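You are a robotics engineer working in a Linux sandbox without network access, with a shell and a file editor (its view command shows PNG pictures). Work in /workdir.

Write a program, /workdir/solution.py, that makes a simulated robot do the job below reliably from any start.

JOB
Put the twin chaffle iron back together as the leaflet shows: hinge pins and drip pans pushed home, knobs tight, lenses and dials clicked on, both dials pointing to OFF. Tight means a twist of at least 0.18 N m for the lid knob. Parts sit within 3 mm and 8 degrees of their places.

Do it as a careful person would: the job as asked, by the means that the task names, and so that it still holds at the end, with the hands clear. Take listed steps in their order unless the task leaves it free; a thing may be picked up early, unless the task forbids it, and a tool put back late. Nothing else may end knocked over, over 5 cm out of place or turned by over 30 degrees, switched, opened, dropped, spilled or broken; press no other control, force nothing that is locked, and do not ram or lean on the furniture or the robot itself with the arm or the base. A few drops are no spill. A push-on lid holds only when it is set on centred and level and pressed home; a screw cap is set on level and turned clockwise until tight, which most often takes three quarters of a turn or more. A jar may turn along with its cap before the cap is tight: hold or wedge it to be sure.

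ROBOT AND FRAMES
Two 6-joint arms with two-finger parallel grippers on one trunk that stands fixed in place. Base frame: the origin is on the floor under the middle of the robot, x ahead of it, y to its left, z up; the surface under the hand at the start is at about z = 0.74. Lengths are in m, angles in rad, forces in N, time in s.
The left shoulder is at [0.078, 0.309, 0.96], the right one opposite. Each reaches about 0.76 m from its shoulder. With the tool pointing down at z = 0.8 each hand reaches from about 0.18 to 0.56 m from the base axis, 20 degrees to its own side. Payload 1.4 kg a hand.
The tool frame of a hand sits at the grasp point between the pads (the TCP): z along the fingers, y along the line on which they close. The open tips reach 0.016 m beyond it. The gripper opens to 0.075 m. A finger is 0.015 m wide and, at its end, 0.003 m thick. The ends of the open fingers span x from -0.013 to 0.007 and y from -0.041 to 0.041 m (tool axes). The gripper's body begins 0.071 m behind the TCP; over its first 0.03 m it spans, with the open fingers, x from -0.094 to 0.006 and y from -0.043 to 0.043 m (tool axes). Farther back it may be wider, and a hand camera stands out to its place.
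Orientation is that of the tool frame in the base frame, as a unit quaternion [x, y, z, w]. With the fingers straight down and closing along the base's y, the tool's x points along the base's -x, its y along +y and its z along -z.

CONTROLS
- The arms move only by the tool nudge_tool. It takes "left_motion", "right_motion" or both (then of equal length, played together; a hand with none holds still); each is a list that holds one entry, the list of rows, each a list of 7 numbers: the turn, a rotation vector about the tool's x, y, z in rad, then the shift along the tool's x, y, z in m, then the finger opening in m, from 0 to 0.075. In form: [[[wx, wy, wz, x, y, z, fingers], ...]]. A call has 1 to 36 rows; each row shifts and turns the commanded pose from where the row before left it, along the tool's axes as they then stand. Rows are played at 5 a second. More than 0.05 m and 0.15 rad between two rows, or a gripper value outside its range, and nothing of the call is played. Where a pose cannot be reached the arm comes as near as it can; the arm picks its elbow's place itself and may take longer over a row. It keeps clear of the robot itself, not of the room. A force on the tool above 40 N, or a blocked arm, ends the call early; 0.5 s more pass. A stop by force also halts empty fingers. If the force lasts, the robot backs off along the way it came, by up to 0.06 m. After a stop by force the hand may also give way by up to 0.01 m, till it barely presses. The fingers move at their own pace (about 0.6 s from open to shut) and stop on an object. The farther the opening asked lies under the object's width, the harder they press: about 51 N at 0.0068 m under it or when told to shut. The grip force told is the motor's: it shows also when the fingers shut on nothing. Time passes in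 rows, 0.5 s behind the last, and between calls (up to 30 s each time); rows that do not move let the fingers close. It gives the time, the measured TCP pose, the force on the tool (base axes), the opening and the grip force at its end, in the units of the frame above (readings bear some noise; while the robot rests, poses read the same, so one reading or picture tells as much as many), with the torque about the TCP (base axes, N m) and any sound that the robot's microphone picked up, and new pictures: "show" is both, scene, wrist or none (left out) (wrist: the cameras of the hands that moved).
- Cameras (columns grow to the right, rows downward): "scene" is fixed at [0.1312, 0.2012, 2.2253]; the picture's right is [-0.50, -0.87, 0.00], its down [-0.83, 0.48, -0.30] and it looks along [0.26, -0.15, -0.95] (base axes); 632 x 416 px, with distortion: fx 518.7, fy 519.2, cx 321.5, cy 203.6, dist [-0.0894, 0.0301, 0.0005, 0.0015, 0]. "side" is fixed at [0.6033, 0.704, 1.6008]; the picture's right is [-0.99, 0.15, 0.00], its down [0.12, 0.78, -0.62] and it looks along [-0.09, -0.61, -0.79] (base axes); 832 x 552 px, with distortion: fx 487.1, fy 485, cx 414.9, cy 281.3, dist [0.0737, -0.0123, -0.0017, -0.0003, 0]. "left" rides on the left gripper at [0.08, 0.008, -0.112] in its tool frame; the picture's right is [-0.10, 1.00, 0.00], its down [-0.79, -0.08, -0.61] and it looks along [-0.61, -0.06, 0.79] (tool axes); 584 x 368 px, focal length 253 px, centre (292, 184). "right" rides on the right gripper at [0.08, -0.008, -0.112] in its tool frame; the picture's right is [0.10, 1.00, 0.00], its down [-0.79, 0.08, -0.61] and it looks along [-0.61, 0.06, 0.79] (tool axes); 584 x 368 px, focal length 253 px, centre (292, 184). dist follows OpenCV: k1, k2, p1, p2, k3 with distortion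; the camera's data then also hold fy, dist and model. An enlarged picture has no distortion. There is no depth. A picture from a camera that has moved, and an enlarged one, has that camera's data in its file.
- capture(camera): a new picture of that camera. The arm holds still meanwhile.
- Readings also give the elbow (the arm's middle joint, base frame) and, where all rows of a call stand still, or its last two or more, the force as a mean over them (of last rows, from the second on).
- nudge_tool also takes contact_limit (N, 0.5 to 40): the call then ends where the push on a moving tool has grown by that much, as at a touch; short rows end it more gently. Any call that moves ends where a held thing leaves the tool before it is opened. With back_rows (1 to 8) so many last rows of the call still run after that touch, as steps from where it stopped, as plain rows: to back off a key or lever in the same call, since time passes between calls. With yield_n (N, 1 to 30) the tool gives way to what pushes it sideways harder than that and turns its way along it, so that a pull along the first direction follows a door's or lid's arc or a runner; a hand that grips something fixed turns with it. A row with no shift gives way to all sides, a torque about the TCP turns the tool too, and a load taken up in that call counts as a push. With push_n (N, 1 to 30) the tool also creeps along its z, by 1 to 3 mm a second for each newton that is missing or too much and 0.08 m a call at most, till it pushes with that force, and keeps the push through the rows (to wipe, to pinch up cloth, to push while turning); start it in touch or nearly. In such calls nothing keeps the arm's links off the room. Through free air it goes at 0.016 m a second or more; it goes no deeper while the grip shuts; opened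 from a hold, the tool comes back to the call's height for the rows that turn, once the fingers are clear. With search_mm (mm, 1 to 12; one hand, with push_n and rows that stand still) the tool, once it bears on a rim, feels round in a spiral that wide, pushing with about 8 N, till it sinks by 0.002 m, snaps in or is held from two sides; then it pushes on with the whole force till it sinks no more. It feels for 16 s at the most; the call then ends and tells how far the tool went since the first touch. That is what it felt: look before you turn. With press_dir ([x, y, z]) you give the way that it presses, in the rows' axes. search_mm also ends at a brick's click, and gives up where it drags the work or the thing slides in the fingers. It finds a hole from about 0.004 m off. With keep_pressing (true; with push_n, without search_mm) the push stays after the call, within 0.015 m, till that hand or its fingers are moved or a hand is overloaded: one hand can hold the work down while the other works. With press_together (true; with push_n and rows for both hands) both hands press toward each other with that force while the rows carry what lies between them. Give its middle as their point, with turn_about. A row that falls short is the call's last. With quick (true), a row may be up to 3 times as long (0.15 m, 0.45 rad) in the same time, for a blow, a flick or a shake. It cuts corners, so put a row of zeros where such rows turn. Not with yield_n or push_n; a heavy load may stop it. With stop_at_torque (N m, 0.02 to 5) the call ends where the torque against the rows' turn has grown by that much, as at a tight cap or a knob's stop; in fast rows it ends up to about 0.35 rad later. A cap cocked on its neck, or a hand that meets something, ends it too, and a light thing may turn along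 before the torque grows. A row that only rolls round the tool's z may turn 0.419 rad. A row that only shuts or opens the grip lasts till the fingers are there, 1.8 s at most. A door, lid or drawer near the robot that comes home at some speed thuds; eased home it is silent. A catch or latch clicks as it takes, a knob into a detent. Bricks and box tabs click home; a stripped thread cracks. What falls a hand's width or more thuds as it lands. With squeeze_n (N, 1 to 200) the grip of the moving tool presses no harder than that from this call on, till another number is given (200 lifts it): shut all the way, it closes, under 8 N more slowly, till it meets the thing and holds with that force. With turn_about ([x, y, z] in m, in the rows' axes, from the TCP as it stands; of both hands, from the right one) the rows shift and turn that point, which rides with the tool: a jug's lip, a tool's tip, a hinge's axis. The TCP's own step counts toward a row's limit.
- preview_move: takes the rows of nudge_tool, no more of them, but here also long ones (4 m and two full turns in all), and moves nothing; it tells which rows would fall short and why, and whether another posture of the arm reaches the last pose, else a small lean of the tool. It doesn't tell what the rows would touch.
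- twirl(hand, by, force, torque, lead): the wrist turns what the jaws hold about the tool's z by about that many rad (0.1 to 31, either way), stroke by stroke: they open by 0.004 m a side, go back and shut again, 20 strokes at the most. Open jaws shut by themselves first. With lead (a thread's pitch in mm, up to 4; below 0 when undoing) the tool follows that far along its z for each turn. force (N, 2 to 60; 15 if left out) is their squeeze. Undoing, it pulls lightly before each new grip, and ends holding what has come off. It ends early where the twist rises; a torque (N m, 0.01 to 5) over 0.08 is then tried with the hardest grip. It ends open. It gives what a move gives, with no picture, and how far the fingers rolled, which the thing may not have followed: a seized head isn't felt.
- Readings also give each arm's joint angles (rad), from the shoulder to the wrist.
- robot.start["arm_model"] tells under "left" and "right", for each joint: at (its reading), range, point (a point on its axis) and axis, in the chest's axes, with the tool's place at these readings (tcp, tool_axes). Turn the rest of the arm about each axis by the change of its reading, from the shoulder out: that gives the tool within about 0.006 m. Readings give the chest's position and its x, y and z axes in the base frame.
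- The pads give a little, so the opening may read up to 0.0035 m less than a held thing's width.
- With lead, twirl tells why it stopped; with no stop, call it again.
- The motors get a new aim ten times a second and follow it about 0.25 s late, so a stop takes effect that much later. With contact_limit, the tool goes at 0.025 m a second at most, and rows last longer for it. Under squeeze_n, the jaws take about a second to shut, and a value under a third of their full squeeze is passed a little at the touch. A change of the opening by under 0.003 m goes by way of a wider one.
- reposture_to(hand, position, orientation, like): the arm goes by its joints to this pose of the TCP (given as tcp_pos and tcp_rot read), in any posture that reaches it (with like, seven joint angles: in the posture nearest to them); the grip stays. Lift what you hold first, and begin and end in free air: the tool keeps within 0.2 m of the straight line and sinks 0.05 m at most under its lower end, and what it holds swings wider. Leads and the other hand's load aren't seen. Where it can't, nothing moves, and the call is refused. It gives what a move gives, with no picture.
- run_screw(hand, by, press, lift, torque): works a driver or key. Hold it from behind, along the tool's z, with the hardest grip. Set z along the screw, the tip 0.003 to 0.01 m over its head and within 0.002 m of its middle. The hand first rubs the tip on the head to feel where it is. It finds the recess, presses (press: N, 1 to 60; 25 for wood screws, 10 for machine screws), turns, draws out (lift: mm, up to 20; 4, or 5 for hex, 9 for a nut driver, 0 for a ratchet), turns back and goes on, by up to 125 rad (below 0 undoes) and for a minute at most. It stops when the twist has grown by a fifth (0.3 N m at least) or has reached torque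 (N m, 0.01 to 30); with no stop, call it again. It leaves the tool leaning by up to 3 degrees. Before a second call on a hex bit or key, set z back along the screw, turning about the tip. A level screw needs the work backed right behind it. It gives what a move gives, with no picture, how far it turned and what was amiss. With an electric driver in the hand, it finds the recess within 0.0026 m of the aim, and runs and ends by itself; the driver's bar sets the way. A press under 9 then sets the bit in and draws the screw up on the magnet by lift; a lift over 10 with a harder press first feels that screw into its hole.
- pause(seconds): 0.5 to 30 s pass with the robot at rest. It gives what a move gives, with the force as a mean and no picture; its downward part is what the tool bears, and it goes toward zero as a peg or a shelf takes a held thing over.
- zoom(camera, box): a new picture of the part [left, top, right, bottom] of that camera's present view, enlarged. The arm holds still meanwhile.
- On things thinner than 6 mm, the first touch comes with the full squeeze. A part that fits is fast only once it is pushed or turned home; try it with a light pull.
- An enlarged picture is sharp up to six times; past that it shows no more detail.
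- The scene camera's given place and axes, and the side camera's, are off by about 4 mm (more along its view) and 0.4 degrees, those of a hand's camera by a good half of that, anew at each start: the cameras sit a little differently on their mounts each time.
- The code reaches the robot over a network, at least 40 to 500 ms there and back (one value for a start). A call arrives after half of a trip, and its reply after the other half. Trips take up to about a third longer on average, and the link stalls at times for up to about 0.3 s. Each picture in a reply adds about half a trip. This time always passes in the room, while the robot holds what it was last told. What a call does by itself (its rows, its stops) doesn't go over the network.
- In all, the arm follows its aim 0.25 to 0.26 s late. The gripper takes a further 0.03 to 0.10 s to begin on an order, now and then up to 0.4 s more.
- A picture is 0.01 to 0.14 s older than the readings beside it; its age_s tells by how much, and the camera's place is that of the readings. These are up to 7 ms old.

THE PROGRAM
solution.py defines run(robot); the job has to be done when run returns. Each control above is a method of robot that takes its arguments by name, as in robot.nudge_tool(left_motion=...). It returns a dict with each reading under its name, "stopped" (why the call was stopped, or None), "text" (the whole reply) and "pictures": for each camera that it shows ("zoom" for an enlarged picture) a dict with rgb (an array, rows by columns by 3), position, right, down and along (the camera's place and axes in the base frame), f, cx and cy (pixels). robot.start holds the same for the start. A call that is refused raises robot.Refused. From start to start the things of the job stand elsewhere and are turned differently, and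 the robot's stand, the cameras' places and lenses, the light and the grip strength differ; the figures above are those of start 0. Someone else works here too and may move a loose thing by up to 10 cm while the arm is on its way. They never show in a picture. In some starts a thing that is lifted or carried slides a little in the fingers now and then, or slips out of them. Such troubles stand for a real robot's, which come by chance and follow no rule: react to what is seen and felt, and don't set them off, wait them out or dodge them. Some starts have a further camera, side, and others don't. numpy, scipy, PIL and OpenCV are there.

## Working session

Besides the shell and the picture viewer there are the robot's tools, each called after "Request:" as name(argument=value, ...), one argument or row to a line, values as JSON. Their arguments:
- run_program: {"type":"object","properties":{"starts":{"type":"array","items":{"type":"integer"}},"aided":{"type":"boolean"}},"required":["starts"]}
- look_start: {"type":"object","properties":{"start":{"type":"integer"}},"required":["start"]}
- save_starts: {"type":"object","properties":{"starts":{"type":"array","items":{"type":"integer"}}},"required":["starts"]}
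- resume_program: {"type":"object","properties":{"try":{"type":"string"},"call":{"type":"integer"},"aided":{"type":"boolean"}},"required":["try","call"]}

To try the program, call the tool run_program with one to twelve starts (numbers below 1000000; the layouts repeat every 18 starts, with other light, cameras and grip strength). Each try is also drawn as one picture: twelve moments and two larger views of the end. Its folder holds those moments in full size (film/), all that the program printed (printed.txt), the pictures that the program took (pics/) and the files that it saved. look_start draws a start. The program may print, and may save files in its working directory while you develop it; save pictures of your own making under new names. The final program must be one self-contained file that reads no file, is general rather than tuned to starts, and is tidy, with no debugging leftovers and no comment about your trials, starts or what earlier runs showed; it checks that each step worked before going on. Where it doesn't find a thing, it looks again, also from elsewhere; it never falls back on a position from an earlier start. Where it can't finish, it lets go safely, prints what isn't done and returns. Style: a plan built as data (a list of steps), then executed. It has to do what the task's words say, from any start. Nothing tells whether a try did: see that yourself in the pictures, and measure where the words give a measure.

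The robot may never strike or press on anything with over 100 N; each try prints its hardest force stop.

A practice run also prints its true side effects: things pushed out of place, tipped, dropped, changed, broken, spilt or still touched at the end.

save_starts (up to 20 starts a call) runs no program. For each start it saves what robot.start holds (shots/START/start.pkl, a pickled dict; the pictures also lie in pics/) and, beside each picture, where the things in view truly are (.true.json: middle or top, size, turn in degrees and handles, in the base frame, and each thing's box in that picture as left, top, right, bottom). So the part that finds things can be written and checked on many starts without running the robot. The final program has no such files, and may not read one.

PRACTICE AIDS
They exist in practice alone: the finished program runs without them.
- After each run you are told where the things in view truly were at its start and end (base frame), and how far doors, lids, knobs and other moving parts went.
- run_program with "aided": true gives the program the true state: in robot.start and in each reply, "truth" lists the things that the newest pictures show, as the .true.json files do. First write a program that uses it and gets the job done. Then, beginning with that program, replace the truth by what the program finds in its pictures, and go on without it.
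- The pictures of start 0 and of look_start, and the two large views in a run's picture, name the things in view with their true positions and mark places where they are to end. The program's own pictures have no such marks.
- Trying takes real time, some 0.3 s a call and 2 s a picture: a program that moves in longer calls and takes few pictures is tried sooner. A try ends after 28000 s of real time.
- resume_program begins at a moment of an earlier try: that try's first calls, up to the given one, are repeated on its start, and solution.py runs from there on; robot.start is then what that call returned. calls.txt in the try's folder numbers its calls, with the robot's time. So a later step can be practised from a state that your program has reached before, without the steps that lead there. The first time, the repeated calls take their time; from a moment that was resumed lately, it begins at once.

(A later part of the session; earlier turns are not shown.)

```bash
cd /workdir; cat src/g_find.py src/h_world.py
```

```text
# ---------------------------------------------------------------- finding things by colour and outline

class Colours:
    """For each pixel of a view, the odds that it shows each paint, judged against the table's colour."""
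    PAINTS = {"table": ((0, 0, -0.25), (0.045, 0.055, 0.4)), "black": ((-0.11, -0.19, -1.2), (0.1, 0.11, 0.38)),
              "steel": ((-0.115, -0.175, -0.25), (0.05, 0.06, 0.35)), "white": ((-0.1, -0.115, 0.27), (0.05, 0.06, 0.22)),
              "copper": ((0.43, 0.5, -0.7), (0.17, 0.17, 0.45)), "amber": ((0.6, 1.1, -0.6), (0.2, 0.35, 0.45)),
              "teal": ((-0.95, -0.15, -0.5), (0.3, 0.12, 0.4)), "yellow": ((0.1, 1.0, -0.3), (0.11, 0.35, 0.4))}
    LOOKS_LIKE = {"black": ("steel", 0.75), "white": ("steel", 0.75), "steel": ("white", 0.9), "amber": ("copper", 0.7),
                  "copper": ("amber", 0.7)}

    def __init__(self, view, reference):
        self.view = view
        small = self.features(cv2.resize(view.rgb, tuple(view.size // 2), interpolation=cv2.INTER_AREA)) - reference
        odds = {name: np.exp(-0.5 * (((small - np.float32(mean)) / np.float32(sd)) ** 2).sum(2)) * float(0.01 / np.prod(sd)) ** 0.3
                for name, (mean, sd) in self.PAINTS.items()}
        total = sum(odds.values()) + 0.002
        odds.update({name: odds[name] + share * odds[other] for name, (other, share) in self.LOOKS_LIKE.items()})
        self.odds = {name: (value / total).astype(np.float32) for name, value in odds.items()}

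    @staticmethod
    def features(rgb):
        mix = np.array([[1, -1, 0], [0, 1, -1], [1 / 3, 1 / 3, 1 / 3]], np.float32)
        return cv2.transform(np.log(rgb.astype(np.float32) + 4), mix)

    def rule_out(self, mask):
        """Nothing more is to be found in these pixels, and a thing may lie next to them."""
        mask = cv2.resize(mask, tuple(self.view.size // 2), interpolation=cv2.INTER_NEAREST) > 0
        for name, odds in self.odds.items():
            odds[mask] = 0.7 if name == "table" else 0.0

    def at(self, colour, points):
        pixels = (self.view.project(points)[0] / 2 - 0.25).astype(np.float32)
        return cv2.remap(self.odds[colour], pixels, None, cv2.INTER_LINEAR)

    def rate(self, shape, poses):
        """How well a shape's spots and its surroundings agree with the picture, at each of the poses."""
        odds = {colour: self.at(colour, apply(poses, points)) for colour, points in shape.spots.items()}
        return (0.3 + 0.7 * odds.pop("table").mean(1)) * np.hstack(list(odds.values())).mean(1)

    def best_place(self, kind, height):
        """The upright pose at this height where the kind's spots agree best, and how well."""
        random = np.random.default_rng(0)
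        colour, spots = next(iter(kind.shape.spots.items()))
        seeds = np.argwhere(cv2.blur(self.odds[colour], (3, 3)) > 0.5)[:, ::-1]
        if not len(seeds):
            return np.eye(4), 0.0
        seeds = self.view.on_plane(seeds[random.integers(len(seeds), size=9000)] * 2 + 0.5, height + spots[0, 2])
        yaws = random.uniform(-math.pi, math.pi, len(seeds))
        draws = np.c_[seeds[:, :2] - apply(turn(2, yaws), spots[:1])[:, 0, :2], yaws]
        scatter = np.r_[[max(3 * MM, 0.08 * kind.shape.radius)] * 2, 10 * DEG]
        for keep in (240, 120, 60, 30, 15, 8, 1):
            scores = self.rate(kind.shape, flat_pose(draws[:, 0], draws[:, 1], height, draws[:, 2]))
            best, scatter = draws[np.argsort(-scores)[:keep]], 0.8 * scatter
            draws = np.vstack([best, np.resize(best, (1500, 3)) + scatter * random.normal(size=(1500, 3))])
        return flat_pose(best[0, 0], best[0, 1], height, best[0, 2]), scores.max()

    def likely_turns(self, kind, pose):
        """The few poses, turned about the upright from a given one, at which the kind's spots agree well."""
        poses = pose @ turn(2, np.arange(0, 360, 3) * DEG)
        scores = self.rate(kind.shape, poses)
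        peaks = (scores == maximum_filter1d(scores, 21, mode="wrap")) & (scores > 0.7 * scores.max())
        return poses[peaks][np.argsort(-scores[peaks])[:3]]

    def largest(self, colour):
        """The outline, on the table, of the largest patch of this paint."""
        mask = cv2.morphologyEx((cv2.blur(self.odds[colour], (3, 3)) > 0.5).astype(np.uint8), cv2.MORPH_OPEN, np.ones((3, 3)))
        outlines = cv2.findContours(mask, cv2.RETR_EXTERNAL, cv2.CHAIN_APPROX_SIMPLE)[0]
        if not outlines:
            return np.zeros((0, 2))
        return self.view.on_plane(cv2.convexHull(max(outlines, key=cv2.contourArea))[:, 0] * 2 + 0.5, TABLE)[:, :2]

    def table_top(self):
        """The table's outline, cut back to the straight near edge and sides at which its paint begins sharply."""
        def edge(odds, places):
            rise = np.gradient(odds)
            return rise.max(), places[rise.argmax() * (rise.max() > 0.1)]

        xs, ys, edges = np.arange(0.1, 0.9, 0.004), np.arange(-0.84, 0.84, 0.004), []
        for frame in flat_pose(0, 0, TABLE, np.arange(-8, 8.1, 0.5) * DEG):
            odds = self.at("table", apply(frame, mesh(xs, ys, [0])).reshape(len(xs), len(ys), 3))
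            sides = (edge(odds.mean(0)[::way][:112], ys[::way])[1] for way in (1, -1))
            edges.append((*edge(odds.mean(1)[:70], xs), *sides, frame[:2, :2]))
        _, near, right, left, axes = max(edges, key=lambda found: found[0])
        corners = np.clip(self.largest("table") @ axes, (near, right), (np.inf, left)) @ axes.T
        if len(corners) < 3 or np.ptp(corners, axis=0).min() < 0.3:
            raise Setback("the table is not in view")
        return corners[ConvexHull(corners).vertices]


def darkness(view, pose, radius):
    """How much darker than the face around it a hole of this radius (mm) shows, at about a pose's origin."""
    def shade(middles, radii):
        points = middles[:, None] + np.vstack([around(radius, 0, 16) for radius in radii])
        pixels = view.project(apply(pose, points * MM))[0].astype(np.float32)
        return np.log(np.median(cv2.remap(view.rgb, pixels, None, cv2.INTER_LINEAR)[..., 0], axis=1) + 4)

    return shade(np.zeros((1, 3)), (radius + 1.5, radius + 2.5))[0] - shade(around(1.2, 0, 8), (0.3 * radius, 0.6 * radius)).min()


def pointing(views, pose):
    """A dial's pose turned so that its y axis runs along the red pointer; None if no view shows that from above."""
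    angles = np.arange(0, 360, 2) * DEG
    strokes = apply(pose @ turn(2, angles), mesh([0], np.linspace(5, 12, 8), [17.7]) * MM)
    redness = 0
    for view in views:
        pixels = view.project(strokes)[0]
        if view.inside(pixels).all() and unit(view.pose[:3, 3] - strokes[0, 0]) @ pose[:3, 2] > 0.64:
            red = Colours.features(cv2.remap(view.rgb, pixels.astype(np.float32), None, cv2.INTER_LINEAR))[..., 0].mean(1)
            redness = redness + red - np.median(red)
    if np.max(redness) < 0.07:
        return None
    weight = np.maximum(redness - 0.5 * redness.max(), 0) * (np.abs(wrap(angles - angles[redness.argmax()])) < 30 * DEG)
    return pose @ turn(2, np.angle(weight @ np.exp(1j * angles)))


# ---------------------------------------------------------------- what lies where

@dataclass(eq=False)
class Thing:
    """The base or a part. Once it has a step, it is on the base and moves with it; it is fast when the step's finish is made."""
    kind: Kind
    pose: np.ndarray
    step: object = None
    fast: bool = False
    checked: bool = False
    faults: int = 0

    @property
    def solid(self):
        return self.kind.shape, self.pose

    @property
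    def askew(self):
        """Whether it lies in any other way than upright on the table."""
        return not np.allclose(self.pose, level(self.pose))

    @property
    def surround(self):
        return apply(self.pose, 1.3 * self.kind.shape.hull)


def level(pose, height=TABLE):
    return flat_pose(pose[0, 3], pose[1, 3], height, yaw_of(pose))


def zoom_box(view, pixels, most):
    """The least box of the picture's own shape that holds the pixels, enlarging by so much at most."""
    half = view.size / 2 * np.clip((np.ptp(pixels, axis=0) / view.size).max(), 1 / most, 1)
    middle = np.clip((pixels.min(0) + pixels.max(0)) / 2, half, view.size - half)
    return [int(round(v)) for v in (*(middle - half), *(middle + half))]


class World:
    """The table and the things on it, as the scene camera and the hands have seen them."""
    SOUGHT = (TEAL, YELLOW, LOWER, UPPER, RING, PAN, KNOB, DIAL, LENS, PIN)

    def __init__(self, robot):
        self.robot, self.things, self.fixed, self.tumbled = robot, [], [], set()
        self.base = self.eye = self.map = self.top = self.wide = self.table_colour = None
        self.random = np.random.default_rng(0)

    def solids(self, *but):
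        return self.fixed + [thing.solid for thing in self.things if thing not in but]

    def loose(self, kind=None):
        return [thing for thing in self.things if thing.step is None and thing is not self.base and kind in (None, thing.kind)]

    def within(self, zone):
        """The loose things that are in this solid or next to it."""
        shape, pose = zone
        return [thing for thing in self.loose() if shape.distance(apply(inverse(pose) @ thing.pose, thing.kind.shape.hull)).min() < 0.014]

    def part(self, step):
        return next((thing for thing in self.things if thing.step is step), None)

    def riders(self, thing):
        """The pin and the knob that hold a lid."""
        return [other for other in self.things if other.step and thing.step and other.step.on is thing.step]

    def drift(self, step):
        """The shift, in the base's frame, of a knob's seat with the lid that it goes on."""
        if step.kind is not KNOB:
            return np.eye(4)
        return shift(*(inverse(self.base.pose) @ self.part(step.on).pose - step.on.seat)[:2, 3], 0)

    def move(self, thing, pose):
        """Moves a thing together with all that it carries."""
        change, thing.pose = pose @ inverse(thing.pose), pose
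        for other in self.things:
            if other.step and thing is self.base:
                other.pose = change @ other.pose
        for rider in self.riders(thing):
            if rider.kind is KNOB:
                rider.pose = pose @ inverse(thing.step.seat) @ rider.step.seat

    @staticmethod
    def clearances(points, solids, far):
        """How far each point is from the table and these solids, up to a bound."""
        gaps = np.minimum(points[:, 2] - TABLE, far)
        for shape, pose in solids:
            corners = apply(pose, shape.hull)
            near = np.flatnonzero(np.maximum(corners.min(0) - points, points - corners.max(0)).max(1) < gaps)
            gaps[near] = np.minimum(gaps[near], shape.distance(apply(inverse(pose), points[near])))
        return gaps

    def gaps(self, poses, balls, solids, far=0.03):
        """For each pose, the least gap between the balls that ride with it and the table or these solids."""
        radii = np.tile(balls[:, 3], len(poses))
        gaps = self.clearances(apply(poses, balls[:, :3]).reshape(-1, 3), solids, far + radii) - radii
        return gaps.reshape(len(poses), len(balls)).min(1, initial=far)

    def falls(self, thing, near, scatter, count=1000):
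        """Poses in which a part may have come to rest; each lies as low as it can at some place near a given pose."""
        shape, cell, cells = thing.kind.shape, 3 * MM, (144, 144, 40)
        middle = shape.bulk.mean(0)
        corner = np.r_[apply(near, middle)[:2] - cell * cells[0] / 2, TABLE]
        grid = corner + cell * mesh(*map(np.arange, cells))
        heights = (grid[:, 2] * (self.clearances(grid, self.solids(thing), cell) < cell / 2)).reshape(cells).max(2)
        places = apply(near, middle)[:2] + np.clip(scatter * self.random.standard_t(2, (count, 2)), -0.11, 0.11)
        yaws, rolls = yaw_of(near) + 0.3 * self.random.standard_t(2, count), np.zeros(count)
        if thing.kind not in TWO_SIDED:
            yaws[::3], rolls[::3] = self.random.uniform(0, 2 * math.pi, len(yaws[::3])), math.pi
        if thing.kind in CANS:
            yaws, rolls = self.random.uniform(0, 2 * math.pi, count), self.random.choice((0, math.pi / 2), count)
        turns = turn(2, yaws) @ turn(0, rolls)
        lowest = flat_pose(*places.T, 2 * TABLE, 0)
        for about_x, about_y in mesh(*[np.array([0, 9, -9, 20, -20, 38, -38]) * DEG] * 2):
            poses = turn(0, about_x) @ turn(1, about_y) @ turns
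            poses[:, :2, 3] = places
            points = apply(poses, np.vstack([shape.bulk, shape.hull]) - middle)
            x, y = np.moveaxis(np.round((points - corner) / cell).astype(int)[..., :2], -1, 0)
            poses[:, 2, 3] = (heights[x, y] - points[..., 2]).max(1)
            lowest = np.where(poses[:, 2:3, 3:] < lowest[:, 2:3, 3:], poses, lowest)
        return lowest @ shift(-middle)

    def rests(self, thing, pose):
        """Near 1 if a part at this pose touches the table or other things without being inside them, else less."""
        gaps = self.clearances(apply(pose, np.vstack([thing.kind.shape.bulk, thing.kind.shape.hull])), self.solids(thing), 0.02)
        return math.exp(-5 * np.mean(gaps < -2.5 * MM) - max(gaps.min() - 3 * MM, 0) / 0.02)

    def right_side(self, thing, views, pose):
        """A part's pose, or that pose turned over if the views bear this out better; None if they cannot tell."""
        kind, poses = thing.kind, (pose, pose @ thing.kind.flip)
        if kind in TWO_SIDED:
            return pose
        if not kind.bore:
            fits = [self.fit(thing, views, pose, spread(3, 4)) for pose in poses]
            note("tell", kind.name, *[fit.seen for fit in fits])
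            return fits[int(fits[1].seen > fits[0].seen + 0.12)].pose
        for one, other in (poses, poses[::-1]):
            if unit(one[:3, 3] - views[-1].pose[:3, 3]) @ one[:3, 2] > 0.3:
                note("tell", kind.name, darkness(views[-1], one, kind.bore))
                return one if darkness(views[-1], one, kind.bore) > 0.07 + 0.18 * abs(one[2, 2]) else other
        return None

    def overview(self):
        """Enlarged scene pictures that cover the arms' reach at about 1 mm a pixel."""
        self.wide = wide = View(self.robot.capture(camera="scene")["pictures"]["scene"], self.eye)
        places = mesh(np.arange(0.13, 0.9, 0.02), np.arange(-0.74, 0.75, 0.02), [TABLE])
        pixels, depth = wide.project(places[np.hypot(places[:, 0], np.abs(places[:, 1]) - 0.3) < 0.9])
        pixels, times = pixels[wide.inside(pixels)], np.clip(np.median(depth) / wide.focal / MM, 1, 6)
        size, boxes = 0.92 * wide.size / times, []
        rows = np.linspace(pixels[:, 1].min(), pixels[:, 1].max(), math.ceil(np.ptp(pixels[:, 1]) / size[1]) + 1)
        for top, bottom in zip(rows, rows[1:]):
            strip = pixels[(pixels[:, 1] >= top) & (pixels[:, 1] <= bottom), 0]
            columns = np.linspace(strip.min(), strip.max(), math.ceil(np.ptp(strip) / size[0]) + 1)
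            boxes += [zoom_box(wide, np.array([[left, top], [right, bottom]]), times) for left, right in zip(columns, columns[1:])]
        return [View(self.robot.zoom(camera="scene", box=box)["pictures"]["zoom"], wide.pose) for box in boxes]

    def colours_on_table(self, view):
        """The colours of a view from above, with all ruled out but the table top; notes its outline and the leaflet."""
        middle = view.project(mesh(np.linspace(0.3, 0.7, 60), np.linspace(-0.45, 0.45, 120), [TABLE]))[0].astype(int)
        self.table_colour = np.median(Colours.features(view.rgb[None, middle[:, 1], middle[:, 0]])[0], 0)
        colours = Colours(view, self.table_colour)
        self.top = colours.table_top()
        colours.rule_out(255 - self.table_mask(view))
        paper = colours.largest("white")
        if len(paper) and np.ptp(paper[:, 1]) > 0.2:
            left, right = (paper[np.argmax(paper @ (-1, 0.5 * side))] for side in (1, -1))
            self.fixed = [(leaflet_shape(np.linalg.norm(left - right) / MM),
                           flat_pose(*(left + right) / 2, TABLE, math.atan2(right[0] - left[0], left[1] - right[1])))]
        colours.rule_out(view.covered(self.fixed, 4))
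        return colours

    def overhang(self, points):
        """How far each point lies beyond the table's edge; negative over the table."""
        faces = ConvexHull(self.top).equations
        return (points[:, :2] @ faces[:, :2].T + faces[:, 2]).max(1)

    def table_mask(self, view):
        places = view.on_plane(mesh(*(np.arange(2, n, 4) for n in view.size)), TABLE)
        inside = (self.overhang(places) < -6 * MM).reshape((view.size + 1) // 4).T
        return cv2.resize(inside.astype(np.uint8) * 255, tuple(view.size), interpolation=cv2.INTER_NEAREST)

    def find(self, kind, colours, others):
        """The pose of the likeliest thing of this kind that stands on the table in a view, or None."""
        view = colours.view
        for _ in range(3):
            pose, score = colours.best_place(kind, TABLE)
            if score < 0.45:
                break
            cover = spread((3, 3, 0.1), (0.05, 0.05, 0.3 / max(kind.shape.radius, 0.05)))
            priors = (pose, pose @ turn(2, math.pi)) if kind is BASE else colours.likely_turns(kind, pose) if kind in DISCS else [pose]
            fit = max((fit_pose([view], kind.shape, prior, cover, others) for prior in priors), key=lambda fit: fit.seen)
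            pose = pointing([view], fit.pose) if kind is DIAL else fit.pose
            colours.rule_out(view.covered([(kind.shape, fit.pose)], 3))
            if pose is not None and fit.seen * score > 0.2:
                return level(pose)
        return None

    def chart(self):
        """The first look: takes the scene camera's height from the base's size, finds the parts and maps the table."""
        views = self.overview()
        view = TableMap(views).view
        rough = self.find(BASE, self.colours_on_table(view), [])
        if rough is None:
            raise Setback("the base is not in view")
        seen = fit_pose(views, BASE.shape, rough, spread((4, 4, 8), (0.01, 0.01, 0.5))).pose
        self.eye = shift(0, 0, TABLE - seen[2, 3]) @ views[0].pose
        for view in views:
            view.pose = self.eye
        self.map = TableMap(views)
        self.survey(self.map.view)
        view = self.map.view
        self.map.learn((self.table_mask(view) & ~view.covered(self.solids(), 3)).T > 0)

    def survey(self, view=None):
        """Finds the base and the standing parts anew, known ones first; one that does not show is taken to be where it was."""
        view = view or TableMap(self.overview()).view
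        colours = self.colours_on_table(view)
        pose = self.find(BASE, colours, [])
        if pose is None:
            raise Setback("the base is not in view")
        self.base = self.base or Thing(BASE, pose)
        unseen = [thing for thing in self.loose() if not thing.askew]
        self.things = [self.base, *(thing for thing in self.things[1:] if thing not in unseen)]
        self.move(self.base, pose)
        colours.rule_out(view.covered(self.solids(), 3))
        known = [thing.kind for thing in unseen]
        wanted = [(rank >= known.count(kind), kind) for kind in self.SOUGHT for rank in range(self.missing(kind))]
        for _, kind in sorted(wanted, key=lambda want: want[0]):
            pose = self.find(kind, colours, self.solids())
            if pose is not None:
                alike = sorted((thing for thing in unseen if thing.kind is kind), key=lambda thing: apart(thing.pose, pose))
                self.things.append(Thing(kind, pose))
                unseen = [thing for thing in unseen if thing not in alike[:1]]
        self.things += unseen

    def missing(self, kind):
        return sum(step.kind is kind for step in PLAN) - sum(thing.kind is kind for thing in self.things)

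    def close_views(self, points):
        """Enlarged scene pictures of the base and of these points."""
        boxes = [zoom_box(self.wide, self.wide.project(shown)[0], 6) for shown in (self.base.surround, points)]
        return [View(self.robot.zoom(camera="scene", box=box)["pictures"]["zoom"], self.eye) for box in boxes]

    def see(self, thing, views, shift_mm, turn_deg):
        return self.fit(thing, views, thing.pose, spread(shift_mm, turn_deg))

    def fit(self, thing, views, prior, cover):
        fit = fit_pose(views, thing.kind.shape, prior, cover, self.solids(thing))
        turned = pointing(views, fit.pose) if thing.kind is DIAL else None
        fit.pose = fit.pose if turned is None else turned
        return fit
```

```bash
cd /workdir; cat src/f_parts.py src/f_steps.py
```

```text
# ---------------------------------------------------------------- the iron, its parts and the hand

WELL, HINGE, POSTS = (74, 14), (90, 72), (28, 120, -82)


def base_shape():
    shape = Shape(4)
    shape.block((-148, 148), (-106, 106), (0, 34))
    shape.paint("black", np.vstack([mesh([0], (-50, 80), [34]), mesh(np.linspace(-140, 140, 9), (-98, 98), [34]),
                                    mesh((-140, 140), (-60, -30, 60), [34])]))
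    shape.paint("white", np.vstack([around(9, 42, 4, side * WELL[0], WELL[1]) for side in (1, -1)]))
    shape.paint("table", np.vstack([mesh(np.linspace(-140, 140, 6), (-118, 118), [17]), mesh((-160, 160), (-90, -30, 30, 90), [17])]))
    for side in (1, -1):
        x, y = side * WELL[0], WELL[1]
        shape.barrel((-144, side * 104.2, 31.8), (144, side * 104.2, 31.8), 2)
        shape.barrel((side * 146.2, -102, 31.8), (side * 146.2, 102, 31.8), 2)
        shape.tube(x, y, 53, 60, 34, 50)
        shape.tube(x, y, 0, 19, 34, 42)
        for radius, z in ((60, 50), (55.4, 50), (53, 47.3), (19, 34), (19, 41), (17.5, 42)):
            shape.circle((x, y, z), radius)
        for hand in (1, -1):
            shape.frame(shape.block((x + 11 * hand, x + 19 * hand), (78, 102), (34, 82)))
            shape.frame(shape.solid([[(x + hand * u, end, z) for u, z in ((9, 34), (9, 47.5), (11.5, 50), (13, 50), (13, 34))]
                                     for end in (-66, -50)]))
            shape.stroke((x + 30 * hand, -106, 10), (x + 30 * hand, -106, 28))
            for face in (11, 19):
                shape.circle((x + face * hand, *HINGE), 3.4, axis=0)
        shape.stroke((x - 30, -106, 28), (x + 30, -106, 28))
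        for post in POSTS[:2]:
            shape.tube(side * post, POSTS[2], 0, 3, 34, 43)
            shape.barrel((side * post, POSTS[2], 34), (side * post, POSTS[2], 41), 3)
    return shape


def ring_shape():
    shape = Shape(2)
    shape.tube(0, 0, 20, 29, 0, 7)
    shape.tube(0, 0, 23, 26, 0, 8.5)
    for radius, z in ((29, 0), (29, 7.1), (20.2, 7.1), (20.2, 0)):
        shape.circle((0, 0, z), radius)
    shape.paint("copper", around(24.5, 9, 16))
    shape.paint("table", np.vstack([around(35, 4, 10), around(10, 4, 6)]))
    return shape


def lower_shape():
    shape = Shape(2.5)
    shape.tube(0, 0, 0, 52, 0, 9)
    shape.tube(0, 0, 48.5, 52, 0, 12)
    for radius, z in ((52, 12), (48.5, 12), (52, 0)):
        shape.circle((0, 0, z), radius)
    shape.frame(shape.block((-8, 8), (-88, -62), (1, 17)))
    shape.frame(shape.block((-6, 6), (-62, -51), (3, 12)))
    shape.paint("black", np.vstack([around(3, 9, 4), around(47, 11, 12), mesh((-4, 4), (-84, -79, -74, -67), [13])]))
    shape.paint("table", np.vstack([around(59, 6, 10), mesh((-16, 16), (-80, -68), [8])]))
    return shape


def upper_shape():
    shape = Shape(2.5)
    for inner, outer, low, high in ((0, 52, 0, 8), (41, 45, 8, 20), (0, 11, 8, 20), (0, 3, 20, 48)):
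        shape.tube(0, 0, inner, outer, low, high)
    for radius, z, weight in ((52, 0, 1), (52, 8, 1), (41, 20, 1), (45, 20, 1), (41, 8, 0.5), (45, 8, 0.5), (11, 20, 1),
                              (11, 8, 1), (3, 20, 1), (2.2, 48, 1)):
        shape.circle((0, 0, z), radius, weight)
    shape.barrel((0, 0, 8), (0, 0, 20), 11)
    shape.barrel((0, 0, 21), (0, 0, 46), 3)
    shape.frame(shape.block((-10, 10), (51, 72), (2, 6)))
    shape.paint("black", np.vstack([around(25, 8, 4), around(47, 8, 12), mesh((-6, 0, 6), (61, 68), [6])]))
    shape.paint("table", np.vstack([around(59, 6, 10), mesh((-16, 16), [66], [4]), mesh((-4, 4), (78, 83), [4])]))
    return shape


def lid_shape(colour):
    shape = Shape(2.5)
    for outer, high in ((59, 14), (56, 18), (52, 21), (17, 30.5)):
        shape.tube(0, 0, 0, outer, 0, high)
    shape.rounded((0, 0, 12.7), 52, 7)
    for radius, z in ((59, 0), (17, 20), (16.2, 30.5), (3.8, 30.5)):
        shape.circle((0, 0, z), radius)
    for radius in (27.4, 29.6, 35.4, 37.6, 43.4, 45.6):
        shape.circle((0, 0, 20.7), radius, 0.4)
    shape.barrel((0, 0, 20), (0, 0, 29.5), 17)
    shape.frame(shape.block((-10, 10), (57, 86), (0, 18)))
    shape.paint(colour, np.vstack([around(52, 20, 12), around(23, 20, 4)]))
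    shape.paint("black", mesh((-6, 0, 6), (70, 76, 82), [15]))
    shape.paint("table", np.vstack([around(67, 8, 10), mesh((-19, 19), [78], [9])]))
    return shape


def pin_shape():
    shape = Shape(1.5)
    hexagon = around(8 / math.cos(30 * DEG), 0, 6)
    shape.frame(shape.solid([np.c_[np.full(6, x), hexagon[:, 1], 8 + hexagon[:, 0]] for x in (-31, -13)]))
    shape.solid([np.c_[np.full(6, x), 0.3 * hexagon[:, 1], 8 + 0.3 * hexagon[:, 0]] for x in (-13, 29)])
    shape.barrel((-12, 0, 8), (24, 0, 8), 3)
    shape.barrel((25, 0, 8), (31, 0, 8), 3, 1)
    shape.stroke((31, -1, 8), (31, 1, 8), 2)
    shape.paint("steel", np.vstack([mesh((-22, -27, -17), (0, -4, 4), [13]), mesh(np.linspace(-7, 24, 9), [0], [9])]))
    shape.paint("table", np.vstack([mesh((-3, 10, 23), (-9, 9), [8]), mesh([-22], (-16, 16), [8]), mesh((-39, 37), (-2, 2), [8])]))
    return shape


def pan_shape():
    shape = Shape(2.5)
    shape.frame(shape.block((-33, 33), (-22, -18), (0, 20)))
    shape.frame(shape.block((-9, 9), (-42, -22), (1, 17)))
    shape.block((-28, 28), (-18, 42), (0, 2))
    for wall in (((-28, -26.5), (-18, 42)), ((26.5, 28), (-18, 42)), ((-28, 28), (40.5, 42)), ((-28, 28), (-18, -16.5))):
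        shape.block(*wall, (0, 15.5))
    for z in (1, 15.5):
        shape.stroke((-24, 42, z), (24, 42, z))
        for x in (-28, 28):
            shape.stroke((x, -14, z), (x, 38, z))
    shape.paint("steel", mesh((0, -21, 21), (12, -6, 35), [8]))
    shape.paint("black", np.vstack([mesh((-4, 4), (-38, -32, -26), [12]), mesh((-29, -17, 17, 29), [-20], [12])]))
    shape.paint("table", np.vstack([mesh((-35, 35), (0, 18, 36), [8]), mesh((-18, 0, 18), [49], [8]), mesh((-20, 20), [-35], [8])]))
    return shape


def can_shape(radius, height, colour):
    shape = Shape(1.2)
    shape.tube(0, 0, 0, radius, 0, height)
    shape.circle((0, 0, 0), radius)
    shape.circle((0, 0, height), radius - 0.3)
    shape.barrel((0, 0, 0), (0, 0, height), radius)
    shape.paint(colour, np.vstack([around(0.2 * radius, height, 2), around(0.7 * radius, height, 10)]))
    shape.paint("table", around(radius + 6, height / 2, 10))
    return shape


def leaflet_shape(width):
    shape = Shape(10)
    shape.solid([[(x, y, z) for x, z in ((-2, 0), (157, 253), (175, 253), (175, 0))] for y in (-width / 2 - 3, width / 2 + 3)])
    return shape


FINGER = ((16, -7, 6, 3.0), (-11, -29.8, 6, 7.6), (-48, -63, 6.5, 22.7), (-71, -84, 6.5, 24.0))


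def hand_shape(opening):
    """The fingers (given as cuts across them: z, least and most x, thickness) and the gripper's body."""
    shape = Shape(1.5)
    shape.block((-94, 10), (-62, 62), (-101, -62))
    for side in (1, -1):
        cuts = np.array([[(x, side * (opening / MM / 2 + y), z) for x, y in ((least, 0), (least, 3), (most, thick), (most, 0))]
                         for z, least, most, thick in FINGER])
        shape.solid(cuts[:2])
        shape.solid(cuts[1:])
        for run in (((5.8, 3.1, 15), (6, 7.6, -11), (6.45, 22.65, -48)), ((6, 0.6, 16), (6, 2.2, 16)),
                    ((5, 0, 16), (-7, -0.1, 16), (-37.4, 1.2, -20), (-66.7, 3.6, -52))):
            run = (np.array(run) + (0, opening / MM / 2, 0)) * (1, side, 1)
            for start, end in zip(run, run[1:]):
                shape.stroke(start, end)
    return shape


LINE_OF_SIGHT = np.array([(80, 0, -112, 30), (56, 0, -78, 18), (36, 0, -50, 8)]) * MM


def hand_balls(opening):
    """Centres and radii of balls that fill the hand, its camera and the wrist, with more margin farther back."""
    balls = [(x, y, -86, 19) for x in (-80, -56, -32, -8) for y in (-32, 0, 32)]
    balls += [(-44, 0, z, 40) for z in (-125, -165, -205)] + [(80, 0, -112, 24), (20, 0, -110, 14), (45, 0, -110, 14)]
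    z, least, most, thick = np.array(FINGER)[::-1].T
    for at in (14.4, 10.5, 6, 0.5, -6, -14, -24, -37, -54):
        radius = np.interp(at, z, thick) / 2
        xs = np.linspace(np.interp(at, z, least) + radius, np.interp(at, z, most) - radius, 5 if at > -20 else 4)
        balls += [(x, side * (opening / MM / 2 + radius), at, radius + 0.03 * (14.4 - at)) for x in xs for side in (1, -1)]
    return np.array(balls) * MM


@dataclass
class Grips:
    """Tool poses in a part's frame, with the width that each grips (0 for the shut fingertips) and a cost for being less sure."""
    poses: np.ndarray
    widths: np.ndarray
    costs: np.ndarray

    @property
    def openings(self):
        return self.widths + 2 * PLAY * (self.widths > 0)


def grips(*families, rolls=(0,), least_tilt=-35):
    """Each family: the point (mm) that the fingertips reach down to, width (mm), headings, lean, cost."""
    rows = []
    for point, width, headings, lean, cost in families:
        heading, tilt, roll = mesh(headings, np.arange(least_tilt, 66, 5), rolls).T
        poses = turn(0, lean * DEG) @ hand_turn(heading * DEG, tilt * DEG) @ turn(2, roll * DEG)
        tips = np.outer(np.clip(tilt / 6.5 - 1, -4, 5) * np.cos(roll * DEG), (1, 0, 0)) + (0, 0, 16)
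        poses[:, :3, 3] = (point - np.einsum("nij,nj->ni", poses[:, :3, :3], tips)) * MM
        rows.append(Grips(poses, np.full(len(poses), width * MM), cost + ((tilt - 15) / 40) ** 2 + np.abs(roll) / 90))
    return joined(*rows)


def joined(*rows):
    return Grips(*(np.concatenate([getattr(row, name) for row in rows]) for name in ("poses", "widths", "costs")))


def fingertips(points, cost=0, least_tilt=-35):
    return grips(*((point, 0, ANY, 0, cost) for point in points), rolls=(0, 45, -45, 90, -90), least_tilt=least_tilt)


def pinches(points, axis, widths, cost=0):
    """Grips at arm's length on a piece that is thin along an axis; they may be askew, for it gives way as the fingers close."""
    family = grips(*((point, width, ANY, 0, cost) for point in points for width in widths), rolls=range(-90, 91, 15), least_tilt=30)
    facing = np.abs(family.poses[:, axis, 1])
    keep = facing > 0.45
    return Grips(family.poses[keep] @ shift(0, 0, 4 * MM), family.widths[keep], (family.costs + 8 * (1 - facing))[keep])


def holds(*sites):
    """Grips from all sides. Each site: the point (mm) that is gripped, the width there, headings and a lean."""
    rows = []
    for point, width, headings, lean in sites:
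        heading, tilt, depth = mesh(headings, np.arange(-180, 180, 5), (2, 5)).T
        poses = shift(np.array(point) * MM) @ turn(0, lean * DEG) @ hand_turn(heading * DEG, tilt * DEG)
        poses[:, :3, 3] += poses[:, :3, 2] * (depth[:, None] - 16) * MM
        rows.append(Grips(poses, np.full(len(poses), width * MM), 10 / depth))
    return joined(*rows)


@dataclass(eq=False)
class Kind:
    """A sort of part. The repeat is the turn after which it looks the same; 0 if it is round.

    It is carried by its grips, slid along the table by its drags and turned over by its holds. The heel is the
    point (mm) at which it is pushed home, and the bore the radius (mm) of a hole in its underside.
    """
    name: str
    shape: Shape
    repeat: float = 0.0
    grips: Grips = None
    drags: Grips = None
    holds: Grips = None
    heel: tuple = None
    bore: float = 0.0

    @property
    def flip(self):
        """The turn that puts it upside down in the same place."""
        return shift(0, 0, self.shape.hull[:, 2].max()) @ turn(1, math.pi)


def can_kind(name, colour, radius, height, depth, bore, repeat=0.0):
    middle = (0, 0, height / 2)
    return Kind(name, can_shape(radius, height, colour), repeat, grips(((0, 0, depth), 2 * radius, ANY, 0, 0)),
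                holds=holds((middle, 2 * radius, ANY, 0), (middle, height, ACROSS, 90)), bore=bore)


PLAY = 6 * MM
ANY, ALONG, ACROSS = np.arange(0, 360, 10), (90, 270), (0, 180)
BASE = Kind("base", base_shape(), 2 * math.pi, drags=grips(((0, WELL[1], 38), 42, ALONG, 0, 0)))
RING = Kind("heating ring", ring_shape(), 0, grips(((0, 0, 3.0), 58, ANY, 0, 0)), fingertips([(0, 0, 2.5)]),
            holds(((0, 0, 4), 58, ANY, 0)))
LOWER = Kind("lower plate", lower_shape(), 2 * math.pi,
             grips(((0, -77, 9.8), 16, ALONG, 0, 0), ((0, -75, 5), 16, ALONG, 0, 0), ((0, -75, 13.8), 26, ACROSS, 0, 4)),
             holds=holds(((0, -76, 9), 16, ALONG, 0)))
UPPER = Kind("upper plate", upper_shape(), 2 * math.pi, grips(((0, 0, 11), 22, ANY, 0, 0)),
             holds=holds(((0, 0, 15), 22, ANY, 0), ((0, 64, 4), 20, ALONG, 0)))
TEAL, YELLOW = (Kind(colour + " lid", lid_shape(colour), 2 * math.pi, grips(((0, 0, 23.5), 34, ANY, 0, 0)),
                     holds=holds(((0, 0, 27), 34, ANY, 0), ((0, 75, 9), 20, ALONG, 0)))
                for colour in ("teal", "yellow"))
PIN = Kind("hinge pin", pin_shape(), 2 * math.pi,
           grips(((-23, 0, 3.5), 18, ACROSS, 0, 0.5), ((-22, 0, 12.6), 18, ALONG, 0, 2),
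                 *(((-23, side, 6.3), 16, ACROSS, 30 * side, 0) for side in (1, -1))),
           joined(pinches(mesh((2, 18), [0], [6]), 1, (8, 16, 30)), pinches(mesh((2, 18), [0], [9]), 1, (2, 12), 5),
                  fingertips(mesh((0, 16), (-20, 20), [3]), 8, 30), fingertips(mesh((0, 16), (-13, 13), [7]), 12, 30)),
           holds(((-22, 0, 8), 18, ACROSS, 0)), heel=(-31, 0, 8))
PAN = Kind("drip pan", pan_shape(), 2 * math.pi,
           grips(((0, -33, 5), 18, ALONG, 0, 0), ((0, -29.2, 6), 25.5, ACROSS, 0, 1), ((0, 0, 4), 56, ALONG, 0, 1)),
           joined(pinches(mesh((-27, 27), (2, 26), [11]), 0, (6, 18)), pinches(mesh([0], [41], [11]), 1, (6, 18)),
                  pinches([(0, -34, 9)], 0, (20, 30)), fingertips([(0, 12, 5)], 3, 30),
                  fingertips([(0, 0, 10), (0, 25, 10), (11, 12, 10), (-11, 12, 10)], 8, 30)),
           holds(((0, -33, 9), 18, ALONG, 0), ((0, 12, 8), 56, ALONG, 0)), heel=(0, -42, 9))
KNOB = can_kind("lid knob", "black", 15, 20, 6, 4.4)
DIAL = can_kind("heat dial", "white", 15, 17.5, 5, 3.6, 2 * math.pi)
LENS = can_kind("lamp lens", "amber", 8, 13.6, 4, 3.6)
CANS, DISCS, TWO_SIDED = (KNOB, DIAL, LENS), (LOWER, UPPER, TEAL, YELLOW), (RING, PIN)


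# ---------------------------------------------------------------- the leaflet as a plan

AXLE = np.array([0, 0, 8 * MM])


@dataclass(eq=False)
class Step:
    """One part into one seat. Poses and ways are in the base's frame, lengths in mm.

    The part goes in along its way and first meets the iron when it is `entry` short of the seat; `key` is
    the point of it that has to be lined up best, and it is in when no more than `slack` is left.
    `finish` tells how it is made fast, and it has to end `within` so much of the seat. A pin or a knob
    goes `on` the lid of an earlier step; a plate or a lid lies `over` the part of one.
    """
    kind: Kind
    where: str
    seat: np.ndarray
    entry: float
    key: tuple
    force: float
    finish: str = "rest"
    way: np.ndarray = field(default_factory=lambda: -UP)
    slack: float = 2.5
    within: float = 2.6
    on: "Step" = None
    over: "Step" = None

    def __str__(self):
        return f"{self.kind.name} ({self.where})"

    def short_of(self, length, roll):
        """The pose of a pin or a pan that has this far to go and is rolled about its way."""
        return shift(-self.way * length) @ self.seat @ shift(AXLE) @ turn(0, roll) @ shift(-AXLE)

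    def guided(self, pose):
        """A measured pose of the part, set right by what its seat allows."""
        lying = inverse(self.seat) @ pose
        if self.finish == "shove":
            roll = wrap(6 * math.atan2(lying[2, 1], lying[1, 1])) / 6
            return self.short_of((apply(self.seat, AXLE) - apply(pose, AXLE)) @ self.way, roll * (self.kind is PIN))
        if self.finish == "centre":
            return pose @ turn(2, lying[0, 3] / ((HINGE[0] - WELL[1]) * MM) - yaw_of(lying))
        return self.seat @ turn(2, yaw_of(lying)) if self.finish == "click" else pose

    def leeway(self, base, pose, widely):
        """The covariance of a part's pose in this seat, before it is looked at."""
        along = np.abs(self.way)
        if self.finish == "shove":
            cover = spread(0.6 + (3 + 4 * widely) * along, 1.3 + 15 * along * (self.kind is PIN), base)
            return carried(cover, apply(pose, AXLE), pose[:3, 3])
        return spread(0.7, 1, base) if self.finish == "click" else spread(2 + 3 * widely + 2 * along, 3 + 2 * widely, base)


def make_plan():
    sides = (("left", -1), ("right", 1))

    def at(x, y, z, yaw=0.0):
        return flat_pose(x * MM, y * MM, z * MM, yaw)

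    def in_well(side, z):
        return at(side * WELL[0], WELL[1], z)

    rings = {name: Step(RING, name, in_well(side, 34), 8, (0, 0, 0), 3) for name, side in sides}
    lowers = {name: Step(LOWER, name, in_well(side, 43), 7, (0, -60, 0), 2, over=rings[name]) for name, side in sides}
    uppers = {name: Step(UPPER, name, in_well(side, 55), 25, (0, 68, 2), 2, "centre", within=2.2, over=lowers[name])
              for name, side in sides}
    lids = {name: Step(lid, name, in_well(side, 62.5), 28, (0, 50, 0), 2.5, "centre", within=1.8, over=uppers[name])
            for lid, (name, side) in zip((TEAL, YELLOW), sides)}
    return [
        *rings.values(), *lowers.values(), *uppers.values(), *lids.values(),
        *(Step(PIN, name, at(side * (WELL[0] + 8.4), HINGE[0], HINGE[1] - 8, (side + 1) * math.pi / 2), 41.6, (29, 0, 8), 3,
               "shove", np.array([-side, 0.0, 0.0]), 3.5, 2.2, lids[name]) for name, side in sides),
        *(Step(KNOB, name, in_well(side, 93), 10, (0, 0, 0), 2.5, "screw", slack=6.5, on=lids[name]) for name, side in sides),
        *(Step(LENS, name, at(side * POSTS[0], POSTS[2], 34), 10, (0, 0, 0), 2.5, "click", slack=4.5) for name, side in sides),
        *(Step(DIAL, name, at(side * POSTS[1], POSTS[2], 34), 10, (0, 0, 0), 2.5, "click", slack=4.5) for name, side in sides),
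        *(Step(PAN, name, at(side * WELL[0], -88, 10), 60, (0, 42, 0), 3, "shove", np.array([0.0, 1.0, 0.0]), 3.5, 2.2)
          for name, side in sides),
    ]


PLAN = make_plan()
```

```bash
cd /workdir; cat src/l_job.py src/z_run.py; cat dev/rp.py dev/r1.py
```

```text
# ---------------------------------------------------------------- the job

class Job(Skills):
    """Executes the tasks of the schedule. Each tells whether it is done; if not, or after a setback, it is tried anew."""
    TRIES = 10

    @property
    def mishaps(self):
        return Setback, self.world.robot.Refused, ArithmeticError, LookupError, ValueError, cv2.error

    def execute(self, task):
        upset = False
        for _ in range(self.TRIES):
            try:
                if upset:
                    self.recover()
                upset = False
                if task.action(self, *task.arguments):
                    self.planner.shunned.clear()
                    return True
            except self.mishaps as why:
                note("SETBACK", task.name, why)
                print(f"Setback while trying to {task.name}: {why}")
                self.planner.shunned += [hand.pose for hand in self.hands if not hand.parked]
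                upset = True
        return False

    def prepare(self):
        for hand in self.hands:
            hand.fall_in_step(solve_joints(hand.side, hand.rest))
        self.world.chart()
        for hand in self.hands:
            self.use(hand)
            hand.get_bearings()
        for kind in World.SOUGHT:
            for _ in range(self.world.missing(kind)):
                self.seek(kind)
        return True

    def look_around(self):
        self.use(None)
        self.world.survey()
        note("survey", [(t.kind.name, t.pose[:2, 3].round(3).tolist()) for t in self.world.things if not t.step])

    def make_room(self, steps):
        """Slides the base to where the hands reach the seats of these steps and all parts."""
        for _ in range(4):
            move = self.planner.best_slide(steps)
            note("move", "base", move)
            if move is None:
                break
            zone = swept(BASE.shape, self.world.base.pose, move.stopover)
            for thing in self.world.within(zone):
                self.put_aside(thing, zone)
            self.look_around()
            if not self.world.within(zone):
                self.drag(move)
                self.look_around()
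        return True

    def put_aside(self, thing, *zones):
        move = self.planner.best_aside(thing, zones)
        note("move", "aside " + thing.kind.name, move)
        if move is None:
            raise Setback(f"the {thing.kind.name} cannot be put aside")
        self.pick(move)
        self.set_down(move.hand, move.stopover)
        if move.grips:
            self.trace(thing)

    def fit(self, step):
        """Brings a step's part into its seat and makes it fast; tells whether it, and the lid that it goes on, sit well."""
        thing, below = self.world.part(step), step.on or step.over
        if thing is None and below and not self.fit(below):
            return False
        if step.on and not (thing and thing.fast):
            self.world.part(step.on).checked = False
        thing = thing or self.carry(step)
        if step.finish in ("shove", "screw") and not thing.fast:
            getattr(self, step.finish)(thing)
            thing.fast = True
        if step.on and not self.fit(step.on):
            return False
        thing.checked = thing.checked or step.kind in (KNOB, LENS) or self.sits_well(thing)
        return thing.checked

    def review(self, steps):
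        """Looks at the parts of these steps from above, and more closely at any that seems amiss."""
        self.use(None)
        for thing in filter(None, map(self.world.part, steps)):
            thing.checked = False
            with contextlib.suppress(Setback):
                thing.checked = self.judge(self.world, thing) == "well"
        return all(self.fit(step) for step in steps)

    def carry(self, step):
        """Brings a part to the step's seat, by way of stopovers if need be; one that is there already is set in anew."""
        if not self.world.part(step) and not self.world.loose(step.kind):
            self.seek(step.kind)
            self.tidy()
        for _ in range(6):
            placed, loose = self.world.part(step), self.world.loose(step.kind)
            in_lane = [thing for thing in self.world.within(self.planner.lane(step)) if thing in loose]
            for thing in in_lane[placed is None:]:
                self.put_aside(thing)
            move = self.planner.best_move(step, [placed] if placed else in_lane[:1] or loose)
            note("move", step, move)
            if move is None:
                break
            if move.dragged:
                self.drag(move)
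                self.look_around()
                continue
            self.pick(move)
            if move.stopover is None:
                self.insert(move.hand, step)
                return move.thing
            self.set_down(move.hand, move.stopover)
        raise Setback(f"there is no way to bring the {step} to its seat")

    def sits_well(self, thing):
        """Whether a part is in its seat. If it is not, it is set right, or left to be pushed again."""
        fault, riders = self.inspect(thing), self.world.riders(thing)
        if fault == "well":
            return True
        note("FAULT", str(thing.step), fault)
        thing.faults += 1
        if thing.kind is DIAL or riders and (fault == "aside" or any(rider.kind is KNOB for rider in riders)):
            self.align(thing)
        elif thing.step.finish == "shove" and thing.faults % 2:
            thing.fast = False
        else:
            for rider in riders:
                self.put_aside(rider)
            self.carry(thing.step)
        return False

    def judge(self, eye, thing):
        """Whether a part sits "well", "aside" or "high"; None if this eye cannot tell."""
        fit, base = self.sight_placed(eye, thing)
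        lying = inverse(base @ thing.step.seat) @ fit.pose
        off, tilt = (apply(lying, AXLE) - AXLE) / MM, tilt_of(lying) * (thing.kind is not PIN)
        yaw, doubt = yaw_of(lying) * (thing.kind.repeat > 0), np.sqrt(np.diag(fit.cover)[:2]).max()
        note("offset", thing.kind.name, getattr(eye, "name", "scene"), off * MM, round(tilt / DEG, 1), round(yaw / DEG, 1), round(doubt / MM, 1))
        if doubt > MM:
            return None
        if abs(off[2]) > 2.6 or tilt > 5 * DEG:
            return "high"
        return "aside" if np.linalg.norm(off[:2]) > thing.step.within or abs(yaw) > 4.5 * DEG else "well"

    def eyes(self, thing):
        """Brings one eye after the other to where it sees a part; a dial's pointer is read by the scene camera."""
        if thing.kind is DIAL:
            self.use(None)
            yield from [self.world] * 2
        yield from [hand for hand in self.hands if apart(hand.pose, thing.pose) < 0.16]
        yield from self.onlookers(thing)

    def inspect(self, thing):
        """The verdict on a part on the base; a fault is confirmed from a second side."""
        step, verdicts = thing.step, []
        for eye in self.eyes(thing):
            with contextlib.suppress(Setback):
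                verdicts += filter(None, [self.judge(eye, thing)])
            if "well" in verdicts or len(verdicts) > 1:
                break
        if not verdicts:
            if not thing.fast and not self.world.riders(thing):
                self.quarry, thing.step = thing, None
            raise Setback(f"the {step} does not show in its place")
        return verdicts[-1]

    def free(self, hand):
        """Sets down what a hand still holds and draws it back; a part that it has lost may have shifted those that lie free."""
        if hand.load:
            hand.grip(0)
            if hand.empty:
                note("LOST", hand.load.kind.name, hand.load.pose[:3, 3])
                hand.unload()
                for thing in self.world.things:
                    thing.checked &= thing.fast
            else:
                self.set_down(hand, self.planner.best_rest(hand))
        if not hand.parked:
            hand.grip(max(hand.opening, hand.width + PLAY, 0.02))
            hand.glide(backed(hand.pose, 0.03), 0.006, wrench=self.TOUCH)

    def tidy(self):
        """Looks at the whole table and stands up what has tumbled."""
        self.look_around()
        for _ in range(5):
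            for thing in [thing for thing in self.world.loose() if thing.askew][:1]:
                self.put_aside(thing)
                self.look_around()

    def recover(self):
        for hand in self.hands:
            self.free(hand)
        if self.quarry in self.world.loose():
            self.trace(self.quarry)
        self.tidy()

    def leave(self):
        """Empties the hands, if need be where they are, and takes them clear of the table."""
        def put_down(hand):
            if hand.load:
                self.lower(hand, TABLE)
                self.let_go(hand)

        for hand in self.hands:
            for action in (self.free, put_down, Hand.park) * 2:
                with contextlib.suppress(*self.mishaps):
                    action(hand)


@dataclass
class Task:
    name: str
    action: callable
    arguments: tuple = ()


SCHEDULE = [
    Task("find the parts", Job.prepare),
    *(Task(f"fit the {step}", Job.fit, (step,)) for step in PLAN[:2]),
    Task("bring the base within reach", Job.make_room, (PLAN[2:],)),
    *(Task(f"fit the {step}", Job.fit, (step,)) for step in PLAN[2:]),
    Task("look the iron over", Job.review, ([step for step in PLAN if step.kind in (TEAL, YELLOW, PIN, DIAL, PAN)],)),
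]


def run(robot):
    job = Job(robot)
    undone = list(itertools.dropwhile(job.execute, SCHEDULE))
    job.leave()
    print("Not done: " + "; ".join(task.name for task in undone) if undone else "The iron is put together.")
"""replay of saved pictures as a robot"""
from q1 import *
import json
class Replay:
    def __init__(s, run, first): s.d=f'/workdir/runs/{run}/pics/'; s.n=first
    def pic(s, kind):
        f=s.d+'%03d_%s'%(s.n,kind); j=json.load(open(f+'.json')); s.n+=1
        j['rgb']=np.array(Image.open(f+'.png').convert('RGB')); return {'pictures':{kind:j}}
    def capture(s,camera): return s.pic(camera)
    def zoom(s,camera,box): return s.pic('zoom')
def surveys(run):
    d=f'/workdir/runs/{run}/pics/'
    return sorted(n for n in (int(os.path.basename(f).split('_')[0]) for f in glob.glob(d+'*_scene.png')) if n and all(os.path.exists(d+'%03d_zoom.png'%(n+k)) for k in range(1,9)))
def run(robot):
    CTX['robot'] = robot = Counted(robot)
    if CFG.get('resume'):
        job = CTX['job'] = load_state('/workdir/runs/%s/s%d.pkl' % tuple(CFG['resume'])); first = CFG['resume'][1]
    else:
        job = CTX['job'] = Job(robot); first = 0
    Job.TRIES = CFG.get('tries', Job.TRIES)
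    for i in CFG.get('steps') or range(first, CFG.get('last', len(SCHEDULE))):
        if i: save_state(job, f's{i}')
        CTX['drops'] = int(i not in (0, 3) and RNG.random() < CFG.get('drop', 0))
        if not job.execute(SCHEDULE[i]):
            log('GAVEUP', SCHEDULE[i].name); print('GAVEUP', SCHEDULE[i].name); break
    save_state(job, f's{i+1}')
    CTX['drops'] = 0
    if not CFG.get('stay'): job.leave(); truth()
    import resource
    log('END t=%.0f cpu=%.0f mem=%d' % (CTX['t'], time.process_time(), resource.getrusage(0).ru_maxrss / 1e3))
```

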